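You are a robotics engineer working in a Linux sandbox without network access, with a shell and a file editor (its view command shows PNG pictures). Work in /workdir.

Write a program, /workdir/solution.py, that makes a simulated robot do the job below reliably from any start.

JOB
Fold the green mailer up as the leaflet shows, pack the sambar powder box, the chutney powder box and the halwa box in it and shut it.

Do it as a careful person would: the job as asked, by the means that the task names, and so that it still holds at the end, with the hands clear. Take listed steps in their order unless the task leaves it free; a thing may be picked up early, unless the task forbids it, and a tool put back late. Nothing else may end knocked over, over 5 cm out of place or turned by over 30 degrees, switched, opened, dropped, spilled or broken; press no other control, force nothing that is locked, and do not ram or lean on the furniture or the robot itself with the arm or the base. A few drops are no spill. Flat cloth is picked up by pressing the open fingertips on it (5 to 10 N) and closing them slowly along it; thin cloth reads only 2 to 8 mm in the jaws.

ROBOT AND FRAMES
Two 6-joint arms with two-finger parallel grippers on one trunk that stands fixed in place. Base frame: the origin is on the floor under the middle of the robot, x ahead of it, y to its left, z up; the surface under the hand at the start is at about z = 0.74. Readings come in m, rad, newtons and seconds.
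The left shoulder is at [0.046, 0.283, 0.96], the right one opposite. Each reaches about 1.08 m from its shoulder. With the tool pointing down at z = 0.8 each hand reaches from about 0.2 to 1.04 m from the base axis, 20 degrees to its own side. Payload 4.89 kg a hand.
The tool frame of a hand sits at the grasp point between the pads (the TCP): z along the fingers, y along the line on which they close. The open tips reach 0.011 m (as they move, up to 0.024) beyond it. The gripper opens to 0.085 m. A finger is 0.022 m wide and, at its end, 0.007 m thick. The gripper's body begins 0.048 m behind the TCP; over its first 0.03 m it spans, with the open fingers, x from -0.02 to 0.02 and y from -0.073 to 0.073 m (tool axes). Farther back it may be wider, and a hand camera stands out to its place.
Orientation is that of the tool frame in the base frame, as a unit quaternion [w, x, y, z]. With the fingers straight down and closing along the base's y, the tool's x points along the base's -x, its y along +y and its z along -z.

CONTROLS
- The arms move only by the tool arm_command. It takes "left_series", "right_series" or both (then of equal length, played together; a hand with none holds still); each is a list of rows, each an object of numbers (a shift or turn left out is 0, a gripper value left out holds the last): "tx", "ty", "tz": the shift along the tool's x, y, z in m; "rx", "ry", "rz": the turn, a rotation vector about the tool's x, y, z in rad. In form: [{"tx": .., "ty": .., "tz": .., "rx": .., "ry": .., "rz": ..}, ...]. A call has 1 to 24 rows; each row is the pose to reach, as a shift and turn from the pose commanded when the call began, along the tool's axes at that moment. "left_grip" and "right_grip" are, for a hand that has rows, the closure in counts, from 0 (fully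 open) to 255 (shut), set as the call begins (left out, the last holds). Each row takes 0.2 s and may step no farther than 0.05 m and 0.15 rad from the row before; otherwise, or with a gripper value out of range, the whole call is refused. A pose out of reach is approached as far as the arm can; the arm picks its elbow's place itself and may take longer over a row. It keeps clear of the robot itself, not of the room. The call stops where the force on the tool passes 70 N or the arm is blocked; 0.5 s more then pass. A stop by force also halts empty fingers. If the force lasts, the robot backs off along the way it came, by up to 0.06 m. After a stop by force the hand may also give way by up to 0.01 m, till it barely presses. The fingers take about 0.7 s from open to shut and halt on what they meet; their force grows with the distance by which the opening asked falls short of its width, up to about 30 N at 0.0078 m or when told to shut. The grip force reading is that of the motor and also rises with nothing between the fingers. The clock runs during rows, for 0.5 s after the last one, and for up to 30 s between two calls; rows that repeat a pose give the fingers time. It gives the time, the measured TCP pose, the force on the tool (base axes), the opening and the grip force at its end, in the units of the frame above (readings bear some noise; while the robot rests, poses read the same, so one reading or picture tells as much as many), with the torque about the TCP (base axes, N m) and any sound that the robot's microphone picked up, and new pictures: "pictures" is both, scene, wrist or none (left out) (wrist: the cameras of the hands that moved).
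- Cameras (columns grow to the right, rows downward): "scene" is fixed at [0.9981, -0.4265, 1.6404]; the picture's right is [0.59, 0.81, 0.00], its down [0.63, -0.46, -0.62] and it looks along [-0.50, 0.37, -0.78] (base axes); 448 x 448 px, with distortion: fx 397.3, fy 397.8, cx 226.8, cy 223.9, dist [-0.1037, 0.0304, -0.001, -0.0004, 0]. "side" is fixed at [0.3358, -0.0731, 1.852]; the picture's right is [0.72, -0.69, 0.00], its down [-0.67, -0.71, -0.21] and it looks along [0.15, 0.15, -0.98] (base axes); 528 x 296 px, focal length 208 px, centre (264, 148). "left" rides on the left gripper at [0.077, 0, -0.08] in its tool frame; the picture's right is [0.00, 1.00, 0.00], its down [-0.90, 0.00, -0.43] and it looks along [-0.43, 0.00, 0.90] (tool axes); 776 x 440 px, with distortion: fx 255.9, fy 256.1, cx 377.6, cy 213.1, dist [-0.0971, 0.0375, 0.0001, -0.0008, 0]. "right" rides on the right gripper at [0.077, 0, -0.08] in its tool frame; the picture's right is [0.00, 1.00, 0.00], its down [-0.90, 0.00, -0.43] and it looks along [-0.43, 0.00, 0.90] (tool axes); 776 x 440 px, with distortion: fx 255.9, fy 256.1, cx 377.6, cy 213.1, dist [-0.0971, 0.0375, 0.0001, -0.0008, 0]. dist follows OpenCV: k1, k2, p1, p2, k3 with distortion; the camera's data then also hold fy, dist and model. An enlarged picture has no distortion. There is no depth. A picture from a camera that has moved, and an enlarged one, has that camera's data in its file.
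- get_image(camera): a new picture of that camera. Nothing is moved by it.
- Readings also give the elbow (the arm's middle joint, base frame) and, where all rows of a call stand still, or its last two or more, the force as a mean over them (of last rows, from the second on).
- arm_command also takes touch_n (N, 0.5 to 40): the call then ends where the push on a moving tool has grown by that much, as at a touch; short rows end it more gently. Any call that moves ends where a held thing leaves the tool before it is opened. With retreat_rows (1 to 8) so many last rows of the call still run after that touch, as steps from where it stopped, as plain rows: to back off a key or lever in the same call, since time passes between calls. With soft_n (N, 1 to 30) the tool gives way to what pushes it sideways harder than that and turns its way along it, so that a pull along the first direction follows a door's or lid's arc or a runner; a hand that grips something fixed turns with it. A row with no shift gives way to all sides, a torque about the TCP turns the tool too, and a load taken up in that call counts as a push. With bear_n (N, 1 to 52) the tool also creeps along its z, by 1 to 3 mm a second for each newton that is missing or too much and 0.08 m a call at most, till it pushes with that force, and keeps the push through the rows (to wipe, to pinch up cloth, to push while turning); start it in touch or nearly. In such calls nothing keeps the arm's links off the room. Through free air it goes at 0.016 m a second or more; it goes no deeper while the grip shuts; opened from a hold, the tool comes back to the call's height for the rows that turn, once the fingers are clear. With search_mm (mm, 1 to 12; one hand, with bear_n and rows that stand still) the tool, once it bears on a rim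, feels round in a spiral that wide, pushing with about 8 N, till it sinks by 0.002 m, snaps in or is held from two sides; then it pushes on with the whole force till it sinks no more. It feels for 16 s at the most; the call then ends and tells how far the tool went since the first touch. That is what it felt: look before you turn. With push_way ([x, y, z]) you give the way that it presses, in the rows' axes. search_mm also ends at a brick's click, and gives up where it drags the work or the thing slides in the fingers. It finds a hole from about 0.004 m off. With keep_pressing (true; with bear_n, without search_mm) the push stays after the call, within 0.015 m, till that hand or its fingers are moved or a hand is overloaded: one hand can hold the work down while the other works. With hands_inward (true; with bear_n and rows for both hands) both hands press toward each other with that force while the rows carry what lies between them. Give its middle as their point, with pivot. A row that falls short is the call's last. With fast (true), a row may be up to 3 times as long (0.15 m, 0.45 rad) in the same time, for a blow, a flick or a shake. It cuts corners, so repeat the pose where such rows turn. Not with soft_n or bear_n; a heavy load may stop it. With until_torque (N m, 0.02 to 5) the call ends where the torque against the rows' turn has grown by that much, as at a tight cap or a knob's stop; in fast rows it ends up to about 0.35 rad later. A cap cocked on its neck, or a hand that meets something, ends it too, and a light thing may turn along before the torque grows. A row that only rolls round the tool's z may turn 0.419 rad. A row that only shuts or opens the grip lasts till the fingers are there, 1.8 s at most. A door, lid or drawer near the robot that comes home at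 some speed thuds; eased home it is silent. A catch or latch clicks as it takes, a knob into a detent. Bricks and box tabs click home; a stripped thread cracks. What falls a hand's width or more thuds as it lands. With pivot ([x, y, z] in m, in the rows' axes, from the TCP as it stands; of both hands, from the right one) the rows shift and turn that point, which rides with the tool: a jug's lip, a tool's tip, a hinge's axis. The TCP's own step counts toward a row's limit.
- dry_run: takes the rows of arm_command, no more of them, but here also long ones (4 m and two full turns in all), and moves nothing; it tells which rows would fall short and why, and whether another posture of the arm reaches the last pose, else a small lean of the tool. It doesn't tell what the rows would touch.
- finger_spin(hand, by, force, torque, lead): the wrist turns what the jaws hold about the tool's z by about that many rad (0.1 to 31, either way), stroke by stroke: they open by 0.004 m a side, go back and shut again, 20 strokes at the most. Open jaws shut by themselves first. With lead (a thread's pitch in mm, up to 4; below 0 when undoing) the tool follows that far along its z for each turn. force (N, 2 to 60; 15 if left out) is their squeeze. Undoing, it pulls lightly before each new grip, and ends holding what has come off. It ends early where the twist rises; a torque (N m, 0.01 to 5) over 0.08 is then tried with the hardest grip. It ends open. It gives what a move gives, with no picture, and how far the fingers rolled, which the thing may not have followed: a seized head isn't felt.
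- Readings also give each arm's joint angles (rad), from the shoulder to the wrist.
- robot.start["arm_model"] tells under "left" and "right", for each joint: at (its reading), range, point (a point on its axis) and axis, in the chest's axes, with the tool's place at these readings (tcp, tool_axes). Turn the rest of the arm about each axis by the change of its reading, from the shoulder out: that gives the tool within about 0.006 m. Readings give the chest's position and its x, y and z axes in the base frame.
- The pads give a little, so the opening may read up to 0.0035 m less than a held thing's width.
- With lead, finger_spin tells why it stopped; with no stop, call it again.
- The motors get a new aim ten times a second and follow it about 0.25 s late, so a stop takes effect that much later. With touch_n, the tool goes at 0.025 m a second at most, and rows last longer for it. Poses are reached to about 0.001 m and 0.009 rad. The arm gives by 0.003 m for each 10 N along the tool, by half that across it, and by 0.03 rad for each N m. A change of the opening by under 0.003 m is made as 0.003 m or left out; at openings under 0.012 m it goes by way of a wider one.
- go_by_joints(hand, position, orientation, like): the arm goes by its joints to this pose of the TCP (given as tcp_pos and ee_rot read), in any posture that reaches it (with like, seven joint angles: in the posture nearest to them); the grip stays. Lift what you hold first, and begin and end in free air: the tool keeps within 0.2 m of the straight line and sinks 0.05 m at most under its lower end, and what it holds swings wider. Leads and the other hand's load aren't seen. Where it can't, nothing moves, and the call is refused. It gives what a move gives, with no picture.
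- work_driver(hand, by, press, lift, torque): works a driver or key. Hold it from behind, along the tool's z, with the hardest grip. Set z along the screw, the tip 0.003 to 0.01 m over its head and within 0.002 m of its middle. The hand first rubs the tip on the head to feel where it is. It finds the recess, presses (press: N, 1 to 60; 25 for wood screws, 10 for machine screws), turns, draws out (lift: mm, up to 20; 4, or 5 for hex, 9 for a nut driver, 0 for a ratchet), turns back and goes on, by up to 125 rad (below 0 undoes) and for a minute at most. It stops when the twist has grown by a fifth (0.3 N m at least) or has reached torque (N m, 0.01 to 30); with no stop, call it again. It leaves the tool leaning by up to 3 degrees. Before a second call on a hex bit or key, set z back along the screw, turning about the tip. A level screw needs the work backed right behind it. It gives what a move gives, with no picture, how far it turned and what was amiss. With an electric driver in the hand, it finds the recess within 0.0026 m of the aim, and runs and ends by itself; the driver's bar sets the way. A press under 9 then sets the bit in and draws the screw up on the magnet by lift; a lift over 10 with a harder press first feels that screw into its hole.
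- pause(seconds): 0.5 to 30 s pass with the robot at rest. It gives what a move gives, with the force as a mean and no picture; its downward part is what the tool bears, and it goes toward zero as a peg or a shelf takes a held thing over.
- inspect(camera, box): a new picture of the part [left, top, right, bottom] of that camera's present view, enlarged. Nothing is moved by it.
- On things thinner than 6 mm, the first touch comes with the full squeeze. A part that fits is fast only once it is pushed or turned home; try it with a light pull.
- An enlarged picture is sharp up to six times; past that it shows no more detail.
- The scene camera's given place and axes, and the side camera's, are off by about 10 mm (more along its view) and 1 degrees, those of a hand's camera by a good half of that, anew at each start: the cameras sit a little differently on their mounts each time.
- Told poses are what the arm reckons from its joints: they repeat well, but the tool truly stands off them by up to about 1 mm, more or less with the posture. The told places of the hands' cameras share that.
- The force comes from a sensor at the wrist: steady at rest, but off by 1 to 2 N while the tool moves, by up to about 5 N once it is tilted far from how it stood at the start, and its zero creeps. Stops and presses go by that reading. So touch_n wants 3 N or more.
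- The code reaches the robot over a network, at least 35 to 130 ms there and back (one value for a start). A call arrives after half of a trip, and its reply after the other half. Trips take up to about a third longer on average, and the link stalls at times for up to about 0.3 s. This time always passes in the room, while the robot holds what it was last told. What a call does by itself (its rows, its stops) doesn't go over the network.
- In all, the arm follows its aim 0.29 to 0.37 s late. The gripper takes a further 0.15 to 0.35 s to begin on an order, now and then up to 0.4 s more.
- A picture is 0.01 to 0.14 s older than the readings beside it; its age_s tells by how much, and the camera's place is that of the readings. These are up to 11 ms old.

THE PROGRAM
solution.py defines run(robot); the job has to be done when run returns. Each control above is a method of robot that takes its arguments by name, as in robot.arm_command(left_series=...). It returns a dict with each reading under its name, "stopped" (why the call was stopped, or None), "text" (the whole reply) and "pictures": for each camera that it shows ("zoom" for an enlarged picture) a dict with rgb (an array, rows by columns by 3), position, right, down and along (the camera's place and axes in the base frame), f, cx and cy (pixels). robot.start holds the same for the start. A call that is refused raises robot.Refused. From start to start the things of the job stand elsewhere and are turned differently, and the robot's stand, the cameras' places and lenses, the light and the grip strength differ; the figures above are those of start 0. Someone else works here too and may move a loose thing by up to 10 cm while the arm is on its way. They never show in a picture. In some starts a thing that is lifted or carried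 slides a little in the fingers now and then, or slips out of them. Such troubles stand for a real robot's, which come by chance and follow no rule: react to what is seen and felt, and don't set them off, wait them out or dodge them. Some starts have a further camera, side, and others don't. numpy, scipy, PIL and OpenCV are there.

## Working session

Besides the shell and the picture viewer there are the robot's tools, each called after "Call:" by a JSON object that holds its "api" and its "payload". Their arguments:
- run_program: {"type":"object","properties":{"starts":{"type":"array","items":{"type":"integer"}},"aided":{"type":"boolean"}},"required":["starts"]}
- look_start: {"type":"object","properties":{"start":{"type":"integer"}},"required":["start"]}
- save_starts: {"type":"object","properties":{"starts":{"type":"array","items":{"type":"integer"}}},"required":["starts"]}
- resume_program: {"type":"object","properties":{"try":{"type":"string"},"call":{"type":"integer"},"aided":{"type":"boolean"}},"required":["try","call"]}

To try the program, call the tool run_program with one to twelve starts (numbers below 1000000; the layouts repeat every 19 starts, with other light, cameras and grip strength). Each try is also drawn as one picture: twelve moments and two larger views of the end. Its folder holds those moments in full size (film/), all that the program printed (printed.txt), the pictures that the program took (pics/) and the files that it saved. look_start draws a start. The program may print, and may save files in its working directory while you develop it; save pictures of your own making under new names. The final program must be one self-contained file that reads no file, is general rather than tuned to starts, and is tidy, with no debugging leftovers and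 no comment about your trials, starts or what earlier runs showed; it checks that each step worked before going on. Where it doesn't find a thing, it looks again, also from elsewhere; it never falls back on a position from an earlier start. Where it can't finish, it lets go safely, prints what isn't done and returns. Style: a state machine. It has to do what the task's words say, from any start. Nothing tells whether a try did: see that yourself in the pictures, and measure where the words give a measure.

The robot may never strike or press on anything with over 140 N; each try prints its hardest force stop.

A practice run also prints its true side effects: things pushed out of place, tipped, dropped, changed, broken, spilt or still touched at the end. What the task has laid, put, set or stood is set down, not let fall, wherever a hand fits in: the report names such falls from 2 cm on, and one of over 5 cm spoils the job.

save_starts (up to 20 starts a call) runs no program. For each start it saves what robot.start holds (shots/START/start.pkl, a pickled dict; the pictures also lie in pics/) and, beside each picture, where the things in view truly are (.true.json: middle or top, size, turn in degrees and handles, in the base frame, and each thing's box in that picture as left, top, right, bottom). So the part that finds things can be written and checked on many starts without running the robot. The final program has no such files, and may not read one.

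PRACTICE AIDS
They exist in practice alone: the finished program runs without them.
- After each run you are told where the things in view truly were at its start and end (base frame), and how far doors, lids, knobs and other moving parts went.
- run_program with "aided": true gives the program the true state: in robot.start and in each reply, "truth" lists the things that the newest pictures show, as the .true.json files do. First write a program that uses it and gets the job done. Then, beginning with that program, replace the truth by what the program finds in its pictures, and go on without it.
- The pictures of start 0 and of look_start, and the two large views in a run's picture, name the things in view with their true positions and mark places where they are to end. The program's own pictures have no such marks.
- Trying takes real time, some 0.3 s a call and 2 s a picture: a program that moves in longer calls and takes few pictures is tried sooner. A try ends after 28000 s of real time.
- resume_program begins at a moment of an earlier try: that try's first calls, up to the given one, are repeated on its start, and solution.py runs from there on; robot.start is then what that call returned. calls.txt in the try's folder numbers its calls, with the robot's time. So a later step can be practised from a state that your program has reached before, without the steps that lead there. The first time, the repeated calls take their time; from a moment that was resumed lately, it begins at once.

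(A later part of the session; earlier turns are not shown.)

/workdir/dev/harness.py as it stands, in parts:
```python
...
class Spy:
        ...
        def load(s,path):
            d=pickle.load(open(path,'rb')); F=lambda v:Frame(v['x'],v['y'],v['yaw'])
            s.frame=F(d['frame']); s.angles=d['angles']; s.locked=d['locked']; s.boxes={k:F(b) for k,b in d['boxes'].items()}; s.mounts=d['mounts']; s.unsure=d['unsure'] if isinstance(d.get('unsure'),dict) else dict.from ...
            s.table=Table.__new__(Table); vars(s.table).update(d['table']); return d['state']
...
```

View /workdir/runs/062_start214/film.png

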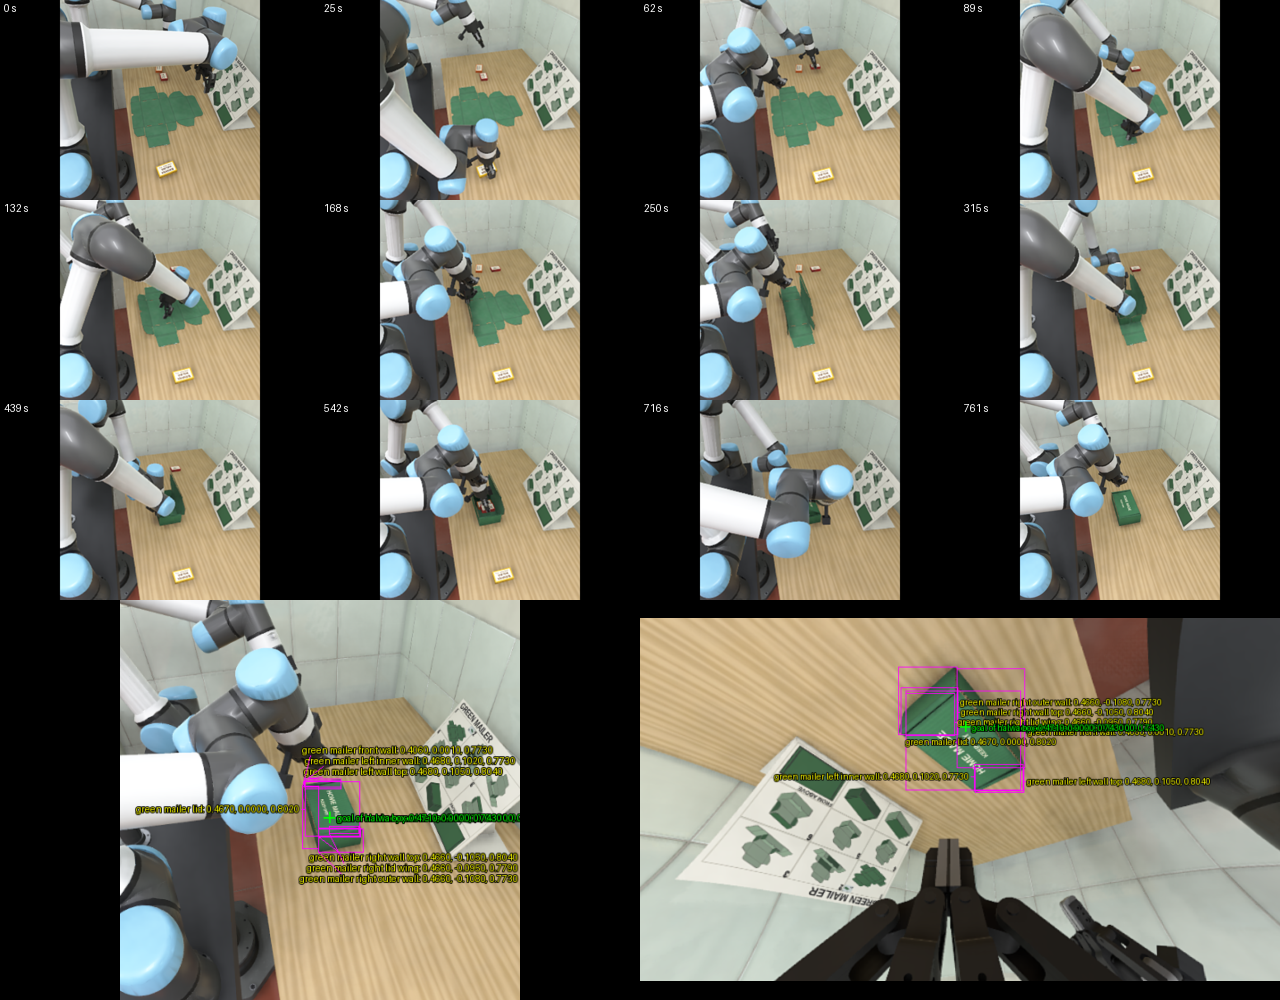

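```bash
cd /workdir && cat > dev/trays.py <<'EOF'
import sys,glob,json,cv2,numpy as np
tiles=[]
for d in sorted(glob.glob(f'/workdir/runs/{sys.argv[1]}*')):
    best=None
    for f in sorted(glob.glob(d+'/pics/*_right.json')):
        c=json.load(open(f)); a=np.array(c['along']); p=np.array(c['position'])
        if abs(p[1])<0.05 and 1.11<p[2]<1.16 and a[2]<-0.95: best=f
    im=cv2.imread(best.replace('.json','.png')); t=cv2.resize(im[150:280,278:478],None,fx=1.3,fy=1.3,interpolation=cv2.INTER_CUBIC)
    cv2.putText(t,d[-3:],(3,14),0,0.5,(0,255,255),1); tiles.append(t)
while len(tiles)%5: tiles.append(tiles[0]*0)
cv2.imwrite('/workdir/dev/trays.png',np.vstack([np.hstack(tiles[i:i+5]) for i in range(0,len(tiles),5)]))
EOF
python dev/trays.py 062; sed -n 1,305p src/30_seeing.py
```

```text
# ---------------------------------------------------------------- pictures

GREEN = 0.12                            # least greenness of the mailer's card
MOUNT_SPREAD = np.array([6.0, 6.0, 6.0, 0.7, 0.7, 0.7])     # mm and degrees


def greenness(rgb):
    return (rgb[..., 1] - np.maximum(rgb[..., 0], rgb[..., 2])) / (rgb[..., 1] + 10.0)


def chroma(rgb):
    """(redness, yellowness), which do not change with the brightness."""
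    level = np.log(rgb + 10.0)
    return level[..., :2] - level[..., 1:]


def is_robot(rgb):
    """The colours of the grippers and arms: dark grey or light blue."""
    warmth = chroma(rgb).sum(-1)
    return (greenness(rgb) < GREEN) & ((warmth < -0.25) | (warmth < 0.22) & (rgb.max(-1) < 75))


def grid(*axes):
    return np.stack(np.meshgrid(*axes, indexing="ij"), -1)


class View:
    """A picture and its camera; the mount is the camera's offset from its told place."""

    def __init__(self, picture, mount):
        self.rgb = cv2.GaussianBlur(np.asarray(picture["rgb"], np.float32), (0, 0), 0.6)
        self.place = np.array(picture["position"], float)
        self.axes = np.column_stack([picture["right"], picture["down"], picture["along"]])
        self.focal = np.array([picture["f"], picture.get("fy", picture["f"])])
        self.centre = np.array([picture["cx"], picture["cy"]]) - 0.5
        self.lens = picture.get("dist", np.zeros(5))
        self.mount = mount

    def camera(self):
        return (self.place + self.axes @ self.mount[:3] / 1000.0,
                self.axes @ cv2.Rodrigues(np.radians(self.mount[3:]))[0])

    def project(self, points):
        place, axes = self.camera()
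        seen = (points - place) @ axes
        x, y = np.moveaxis(np.clip(seen[..., :2] / np.maximum(seen[..., 2:], 1e-6), -2.2, 2.2), -1, 0)
        k1, k2, p1, p2, k3 = self.lens
        r2 = np.minimum(x * x + y * y, 4.8)
        gain = 1 + r2 * (k1 + r2 * (k2 + r2 * k3))
        bent = np.stack([x * gain + 2 * p1 * x * y + p2 * (r2 + 2 * x * x),
                         y * gain + 2 * p2 * x * y + p1 * (r2 + 2 * y * y)], -1)
        return bent * self.focal + self.centre

    def sample(self, pixels):
        """The colours at these pixels; black outside the picture."""
        colours = [map_coordinates(self.rgb[..., k], [pixels[..., 1], pixels[..., 0]], order=1) for k in range(3)]
        return np.stack(colours, -1)

    def colours(self, points):
        return self.sample(self.project(points))

    @cached_property
    def rays(self):
        """A coarse bundle of rays, and for each how much it speaks for card."""
        place, axes = self.camera()
        rays = unit(grid(span(-1.7, 1.7, 0.024), span(-0.95, 0.95, 0.024), [1.0]).reshape(-1, 3)) @ axes.T
        rgb = self.colours(place + rays)
        useful = ~is_robot(rgb) & (rays[:, 2] < 0.1)
        return rays[useful], np.where(greenness(rgb[useful]) > GREEN, 1.0, -1.0)


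# ---------------------------------------------------------------- finding the mailer

CHART_SIZE, CHART_ORIGIN = np.array([500, 440]), np.array([250.0, 135.0])


def make_charts():
    """For each panel, a mask of it in the flat blank, at 1 mm a pixel."""
    charts = np.zeros((len(PANELS), *CHART_SIZE[::-1]), np.uint8)
    for chart, (_, _, _, outline) in zip(charts, PANELS.values()):
        cv2.fillPoly(chart, [np.round(outline + CHART_ORIGIN).astype(np.int32)], 1)
    return charts.astype(bool)


def make_rim():
    """Points along the panels' outlines: panel, place, outward direction, and whether it is a cut edge."""
    rim = []
    for index, (name, (_, _, _, outline)) in enumerate(PANELS.items()):
        creases = [(point, axis) for key, (parent, point, axis, _) in PANELS.items() if parent and name in (key, parent)]
        corners = np.array(outline, float)
        sense = np.sign(cv2.contourArea(corners.astype(np.float32), True))
        for start, end in zip(corners, np.roll(corners, -1, 0)):
            count = max(1, round(np.linalg.norm(end - start) / 6.0))
            outward = sense * unit(end - start)[::-1] * (1, -1)
            for share in (np.arange(count) + 0.5) / count:
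                spot = start + (end - start) * share
                cut = all(abs((spot - point) @ np.abs(axis[::-1])) > 0.5 for point, axis in creases)
                rim.append((index, (*spot, CARD / 2), (*outward, 0.0), cut))
    return [np.array(column) for column in zip(*rim)]


CHARTS = make_charts()
RIM_PANEL, RIM_PLACE, RIM_OUTWARD, RIM_CUT = make_rim()


class Shape:
    """The mailer at a place on the table, with given crease angles."""

    def __init__(self, frame, angles):
        self.frame, self.angles = frame, angles
        placed = place_panels(angles).values()
        self.turns = np.array([frame.axes @ axes for axes, _ in placed])
        self.shifts = frame.to_base([shift for _, shift in placed])

    def directions(self, panels, vectors):
        return np.einsum("nij,nj->ni", self.turns[panels], vectors)

    def points(self, panels, spots):
        return self.shifts[panels] + self.directions(panels, spots) / 1000.0

    def first_hit(self, eye, rays):
        """How far (mm) each ray goes till it meets card."""
        nearest = np.full(len(rays), np.inf)
        for chart, axes, shift in zip(CHARTS, self.turns, self.shifts):
            start, way = (eye - shift) @ axes * 1000.0, rays @ axes
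            far = (CARD / 2 - start[2]) / (way[:, 2] + 1e-9)
            spot = np.clip(start[:2] + far[:, None] * way[:, :2] + CHART_ORIGIN + 0.5, 0, CHART_SIZE - 1).astype(int)
            hit = (far > 0) & chart[spot[:, 1], spot[:, 0]]
            nearest[hit] = np.minimum(nearest[hit], far[hit])
        return nearest

    def votes(self, views):
        """By how many the green rays outnumber the others among those that meet this shape."""
        return sum(view.rays[1][np.isfinite(self.first_hit(view.camera()[0], view.rays[0]))].sum() for view in views)

    def edges(self, view, reach):
        """The rim points that a view should show, each with the edge found within reach (pixels) of it."""
        eye = view.camera()[0]
        facing = self.turns[RIM_PANEL, :, 2]
        tilt = np.sum(unit(eye - self.points(RIM_PANEL, RIM_PLACE)) * facing, -1)
        spots = RIM_PLACE + np.sign(tilt)[:, None] * UP * CARD / 2
        points, outward = self.points(RIM_PANEL, spots), self.directions(RIM_PANEL, RIM_OUTWARD)
        rays, far = unit(points - eye), np.linalg.norm(points - eye, axis=-1) * 1000.0
        aside = unit(np.cross(rays, np.cross(outward, facing)))
        aside *= np.sign(np.sum(aside * outward, -1))[:, None]
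        behind = self.first_hit(eye, unit(points + 0.005 * aside - eye))
        brown = RIM_CUT & (np.sum(rays * outward, -1) < -0.45) & (behind > far + 15)
        shown = (np.abs(tilt) > 0.2) & (self.first_hit(eye, rays) > far - 3) & (np.isinf(behind) | brown)
        pixels = view.project(points[shown])
        along = view.project((points + 0.001 * np.cross(outward, facing))[shown]) - pixels
        normals = unit(along[:, ::-1] * (1, -1) + 1e-9)
        normals *= np.sign(np.sum(normals * (view.project((points + 0.001 * aside)[shown]) - pixels), -1))[:, None]
        offsets, found, hidden = find_edges(view, pixels, normals, reach)
        keep = np.flatnonzero(shown)[found]
        targets = (pixels + offsets[:, None] * normals)[found]
        return RIM_PANEL[keep], spots[keep], targets, normals[found], np.count_nonzero(found | ~hidden)


def find_edges(view, pixels, normals, reach):
    """Search along each normal for the place where green ends: offset, found, hidden."""
    steps = np.arange(-reach - 4.0, reach + 11.1, 0.5)
    rgb = view.sample(pixels[:, None] + steps[None, :, None] * normals[:, None])
    green, tone, robot = greenness(rgb), rgb[..., 1] - rgb[..., 0], is_robot(rgb)

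    def moved(values, by):
        return values[..., 8 + by:len(steps) - 22 + by]

    fall = moved(tone, -2) - moved(tone, 2)
    good = ((moved(green, -5) > GREEN) & (moved(green, -5) - moved(green, 3) > 0.1)
            & ~(moved(robot, 5) & moved(robot, 20)) & (fall > 3.0))
    good[:, 1:-1] &= (fall[:, 1:-1] >= fall[:, :-2]) & (fall[:, 1:-1] >= fall[:, 2:])
    good[:, [0, -1]] = False
    best = np.argmax(good * np.sqrt(np.abs(fall)) * np.exp(-(moved(steps, 0) / reach) ** 2), -1).clip(1)
    before, peak, after = (fall[np.arange(len(fall)), best + k] for k in (-1, 0, 1))
    fine = (after - before) / np.maximum(2 * (2 * peak - before - after), 1e-6)
    return steps[8 + best] + 0.5 * fine, good.any(-1), robot.mean(-1) > 0.3


def fit_shape(views, shape, free=(), mounts=()):
    """Lay the shape's edges on those in the pictures; gives the shape and the share of edges that agree.

    The place is fitted, with the crease angles named in free and, in place, the given camera mounts.
    """
    count = 3 + len(free)

    def unpack(state):
        for mount, values in zip(mounts, state[count:].reshape(-1, 6)):
            mount[:] = values
        bent = {name: shape.angles.get(name, 0.0) + by for name, by in zip(free, state[3:count])}
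        return Shape(shape.frame.moved(*state[:3]), {**shape.angles, **bent})

    def misfit(state, matches):
        moved = unpack(state)
        return np.concatenate([np.sum((view.project(moved.points(panels, spots)) - targets) * normals, -1)
                               for view, (panels, spots, targets, normals, _) in zip(views, matches)])

    state = np.r_[np.zeros(count), np.ravel(mounts)]
    spread = np.r_[30.0, 30.0, 15.0, np.full(len(free), 2.0), np.tile(MOUNT_SPREAD, len(mounts))]
    for reach in (14, 10, 6, 4, 3):
        matches = [unpack(state).edges(view, reach) for view in views]
        for _ in range(4):
            off = misfit(state, matches)
            slopes = np.column_stack([(misfit(state + 0.01 * step, matches) - off) / 0.01 for step in np.eye(len(state))])
            weighted = slopes.T / (1 + (off / (0.25 * reach)) ** 2)
            state = state - np.linalg.solve(weighted @ slopes + np.diag(spread ** -2), weighted @ off + state * spread ** -2)
    agreeing = np.count_nonzero(np.abs(misfit(state, matches)) < 1.5)
    return unpack(state), agreeing / max(sum(match[-1] for match in matches), 30)


def search_place(views, shape):
    """The shape where it covers most green, within a hand's width of where it was."""
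    for reach, swing in ((120.0, 36.0), (24.0, 8.0)):
        shifts = np.linspace(-reach, reach, 7)
        moves = grid(shifts, shifts, np.linspace(-swing, swing, 5)).reshape(-1, 3)
        shape = max((Shape(shape.frame.moved(*move), shape.angles) for move in moves), key=lambda one: one.votes(views))
    return shape


def search_angle(views, shape, name, lowest, beyond):
    """The shape with one crease at the angle, from the lowest to so far beyond its own, that the pictures speak for most."""
    def support(one):
        found, due = np.sum([(len(panels), count) for panels, *_, count in (one.edges(view, 3) for view in views)], 0)
        return one.votes(views) + found - (due - found) - 0.04 * abs(one.angles[name] - shape.angles[name])

    angles = np.arange(shape.angles[name] + beyond, min(shape.angles[name], lowest, 0.0) - 2.5, -5.0)
    return max((Shape(shape.frame, {**shape.angles, name: angle}) for angle in angles), key=support)


def search_blank(views):
    """The flat blank, wherever it lies on the table."""
    step, half = 6.0, 50
    cells = grid(np.arange(-100, 1250, step), np.arange(-800, 800, step), [0.0])[:, :, 0]
    votes = np.zeros(cells.shape[:2], np.float32)
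    for view in views:
        rgb = view.colours(cells / 1000.0 + TABLE_Z * UP)
        votes += np.where(greenness(rgb) > GREEN, 1.0, -1.0) * ~is_robot(rgb)
    chart, around = CHARTS.any(0), grid(*[np.arange(-half, half + 1) * step] * 2, [0.0])[:, :, 0]
    found = []
    for yaw in np.arange(-180.0, 180.0, 4.0):
        spot = np.clip((around @ turn("z", yaw) + MIDDLE)[..., :2] + CHART_ORIGIN, 0, CHART_SIZE - 1).astype(int)
        match = cv2.matchTemplate(votes.clip(-1, 1), chart[spot[..., 1], spot[..., 0]].astype(np.float32), cv2.TM_CCORR)
        row, column = np.unravel_index(np.argmax(match), match.shape)
        found.append((match[row, column], *cells[row + half, column + half, :2] / 1000.0, yaw))
    return Shape(Frame(*max(found)[1:]).moved(*-MIDDLE[:2]), {})


# ---------------------------------------------------------------- finding the boxes

BORDER = 4.0                            # mm of colour round a box's white label
CLEAR = 0.06                            # least step in chroma from label to border
BORDER_HUES = {"chutney": 5.0, "sambar": 42.0, "halwa": 80.0}       # degrees in the chroma plane


def border_contrasts(view, name, places, height, size):
    """For each place (x, y, yaw) of a box: the step in chroma from label to border, on its four sides."""
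    half = np.array(BOXES[name][::-1]) / 2
    spots = np.array([[[side * (half - inset) + along * side[::-1] * (half - 9) for along in np.linspace(-1, 1, 7)]
                       for side in np.array([(1, 0), (-1, 0), (0, 1), (0, -1)])]
                      for inset in (BORDER - 2.0, BORDER + 2.0)]) @ (1, 1j) * size / 1000.0
    spots = np.multiply.outer(np.exp(1j * np.radians(places[:, 2])), spots) + (places[:, :2] @ (1, 1j))[:, None, None, None]
    rgb = view.colours(np.stack([spots.real, spots.imag, np.full(spots.shape, TABLE_Z + height / 1000.0)], -1))
    hues = chroma(rgb)
    return np.mean((hues[:, 0] - hues[:, 1]) * ~is_robot(rgb).any(1)[..., None], -2)


def fit_box(view, name, near, height=BOX_HEIGHT, reach=12.0, swing=90.0, size=1.0):
    """The best place of a box close to a frame, and how clearly it shows (0: not at all)."""
    hue = np.array([cos(BORDER_HUES[name]), sin(BORDER_HUES[name])])
    best = np.array([near.x, near.y, near.yaw])
    for reach, step, swing, notch in ((reach, 3.0, swing, 9.0), (3.0, 1.0, 6.0, 2.0), (0.8, 0.4, 1.5, 0.5)):
        shifts = span(-reach, reach, step) / 1000.0
        places = best + grid(shifts, shifts, span(-swing, swing, notch)).reshape(-1, 3)
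        contrasts = border_contrasts(view, name, places, height, size)
        index = np.argmax(np.sqrt((contrasts @ hue).clip(0)).sum(-1))
        best, sides = places[index], contrasts[index]
    seen = np.degrees(np.arctan2(*sides.sum(0)[::-1]))
    its_colour = min(BORDER_HUES, key=lambda key: abs(BORDER_HUES[key] - seen)) == name
    return Frame(*best), np.sort(sides @ hue)[:2].clip(0).prod() ** 0.5 * its_colour


def pale_patches(view, count):
    """The middles of the label-sized patches that stand out most by being pale."""
    cells = grid(np.arange(0.15, 1.05, 0.004), np.arange(-0.8, 0.8, 0.004), [TABLE_Z + BOX_HEIGHT / 1000.0])[:, :, 0]
    rgb = view.colours(cells)
    warmth = chroma(rgb).sum(-1).clip(0.0, 1.2)
    label = cv2.blur((~is_robot(rgb) & (greenness(rgb) < GREEN)).astype(np.float32), (9, 9)) > 0.7
    contrast = (cv2.blur(warmth, (25, 25)) - cv2.blur(warmth, (9, 9))) * label
    peaks = np.argwhere((contrast > 0.03) & (contrast == cv2.dilate(contrast, np.ones((13, 13)))))
    return [Frame(*cells[row, column, :2], 0.0) for row, column in sorted(peaks, key=lambda peak: -contrast[tuple(peak)])[:count]]


def search_boxes(views, names, guesses=None, heights=(BOX_HEIGHT,), reach=12.0):
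    """name: frame, for those of the boxes that the pictures show, near the guesses or anywhere on the table."""
    fits = [(name, *fit_box(view, name, patch, height, reach))
            for view in views for patch in guesses or pale_patches(view, 6) for name in names for height in heights]
    found = {}
    for name, box, contrast in sorted(fits, key=lambda fit: -fit[2]):
        if contrast > CLEAR and name not in found and not any(box.is_near(one, 35.0, 360.0) for one in found.values()):
            found[name] = box
    return found


# ---------------------------------------------------------------- the table

WORKING_HALF_WIDTH = 0.375              # m to each side in which no box may stand while the mailer is foldedTraceback (most recent call last):
  File "/workdir/dev/trays.py", line 8, in <module>
    im=cv2.imread(best.replace('.json','.png')); t=cv2.resize(im[150:280,278:478],None,fx=1.3,fy=1.3,interpolation=cv2.INTER_CUBIC)
                  ^^^^^^^^^^^^
AttributeError: 'NoneType' object has no attribute 'replace'
```

View /workdir/dev/trays.png

```text
The path /workdir/dev/trays.png does not exist. Please provide a valid path.
```

```bash
cd /workdir && cat runs/062_start214/pics/394_right.json | tr -d ' \n' | cut -c1-500; echo; ls runs/062_start214/pics | tail -4; for n in 368 380 394; do python -c "
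import json;c=json.load(open('runs/062_start214/pics/${n}_right.json'));print({k:v for k,v in c.items() if k in('position','along','pos','forward')})"; done
```

```text
{"position":[0.3661,-0.0006,1.1382],"right":[-0.0019,1.0,-0.0014],"down":[0.8878,0.0023,0.4601],"along":[0.4601,-0.0004,-0.8878],"f":255.9,"cx":377.6,"cy":213.1,"fy":256.1,"dist":[-0.0971,0.0375,0.0001,-0.0008,0],"model":"radial","age_s":0.036}

457_left.json
457_left.png
458_right.json
458_right.png
{'position': [0.3662, -0.0016, 1.138], 'along': [0.4637, 0.0016, -0.886]}
{'position': [0.3582, -0.2, 0.857], 'along': [0.6516, -0.006, -0.7585]}
{'position': [0.3661, -0.0006, 1.1382], 'along': [0.4601, -0.0004, -0.8878]}
```

```bash
cd /workdir && sed -i 's/a\[2\]<-0.95/a[2]<-0.85/; s/im\[150:280,278:478\]/im[200:330,278:478]/' dev/trays.py && python dev/trays.py 062
```

```text
(no output)
```

View /workdir/dev/trays.png

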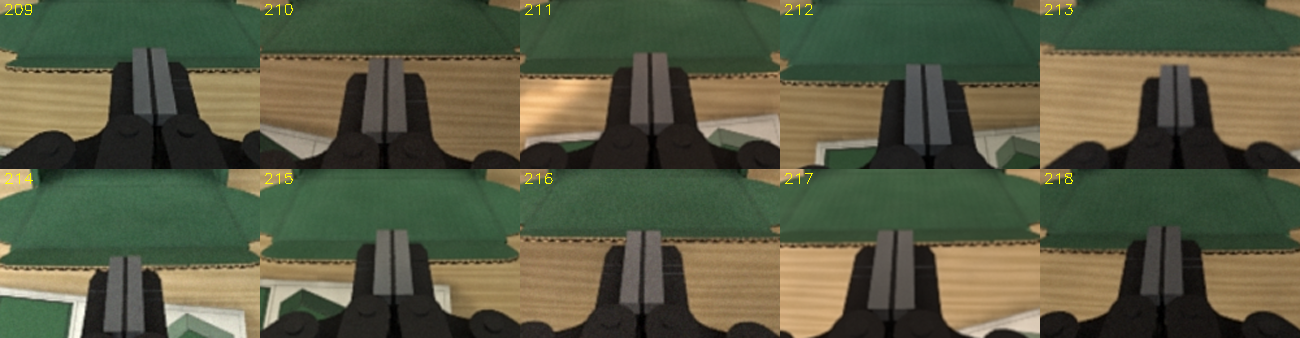

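```bash
cd /workdir && sed -i 's/im\[200:330,278:478\]/im[95:215,278:478]/' dev/trays.py && python dev/trays.py 062
```

```text
(no output)
```

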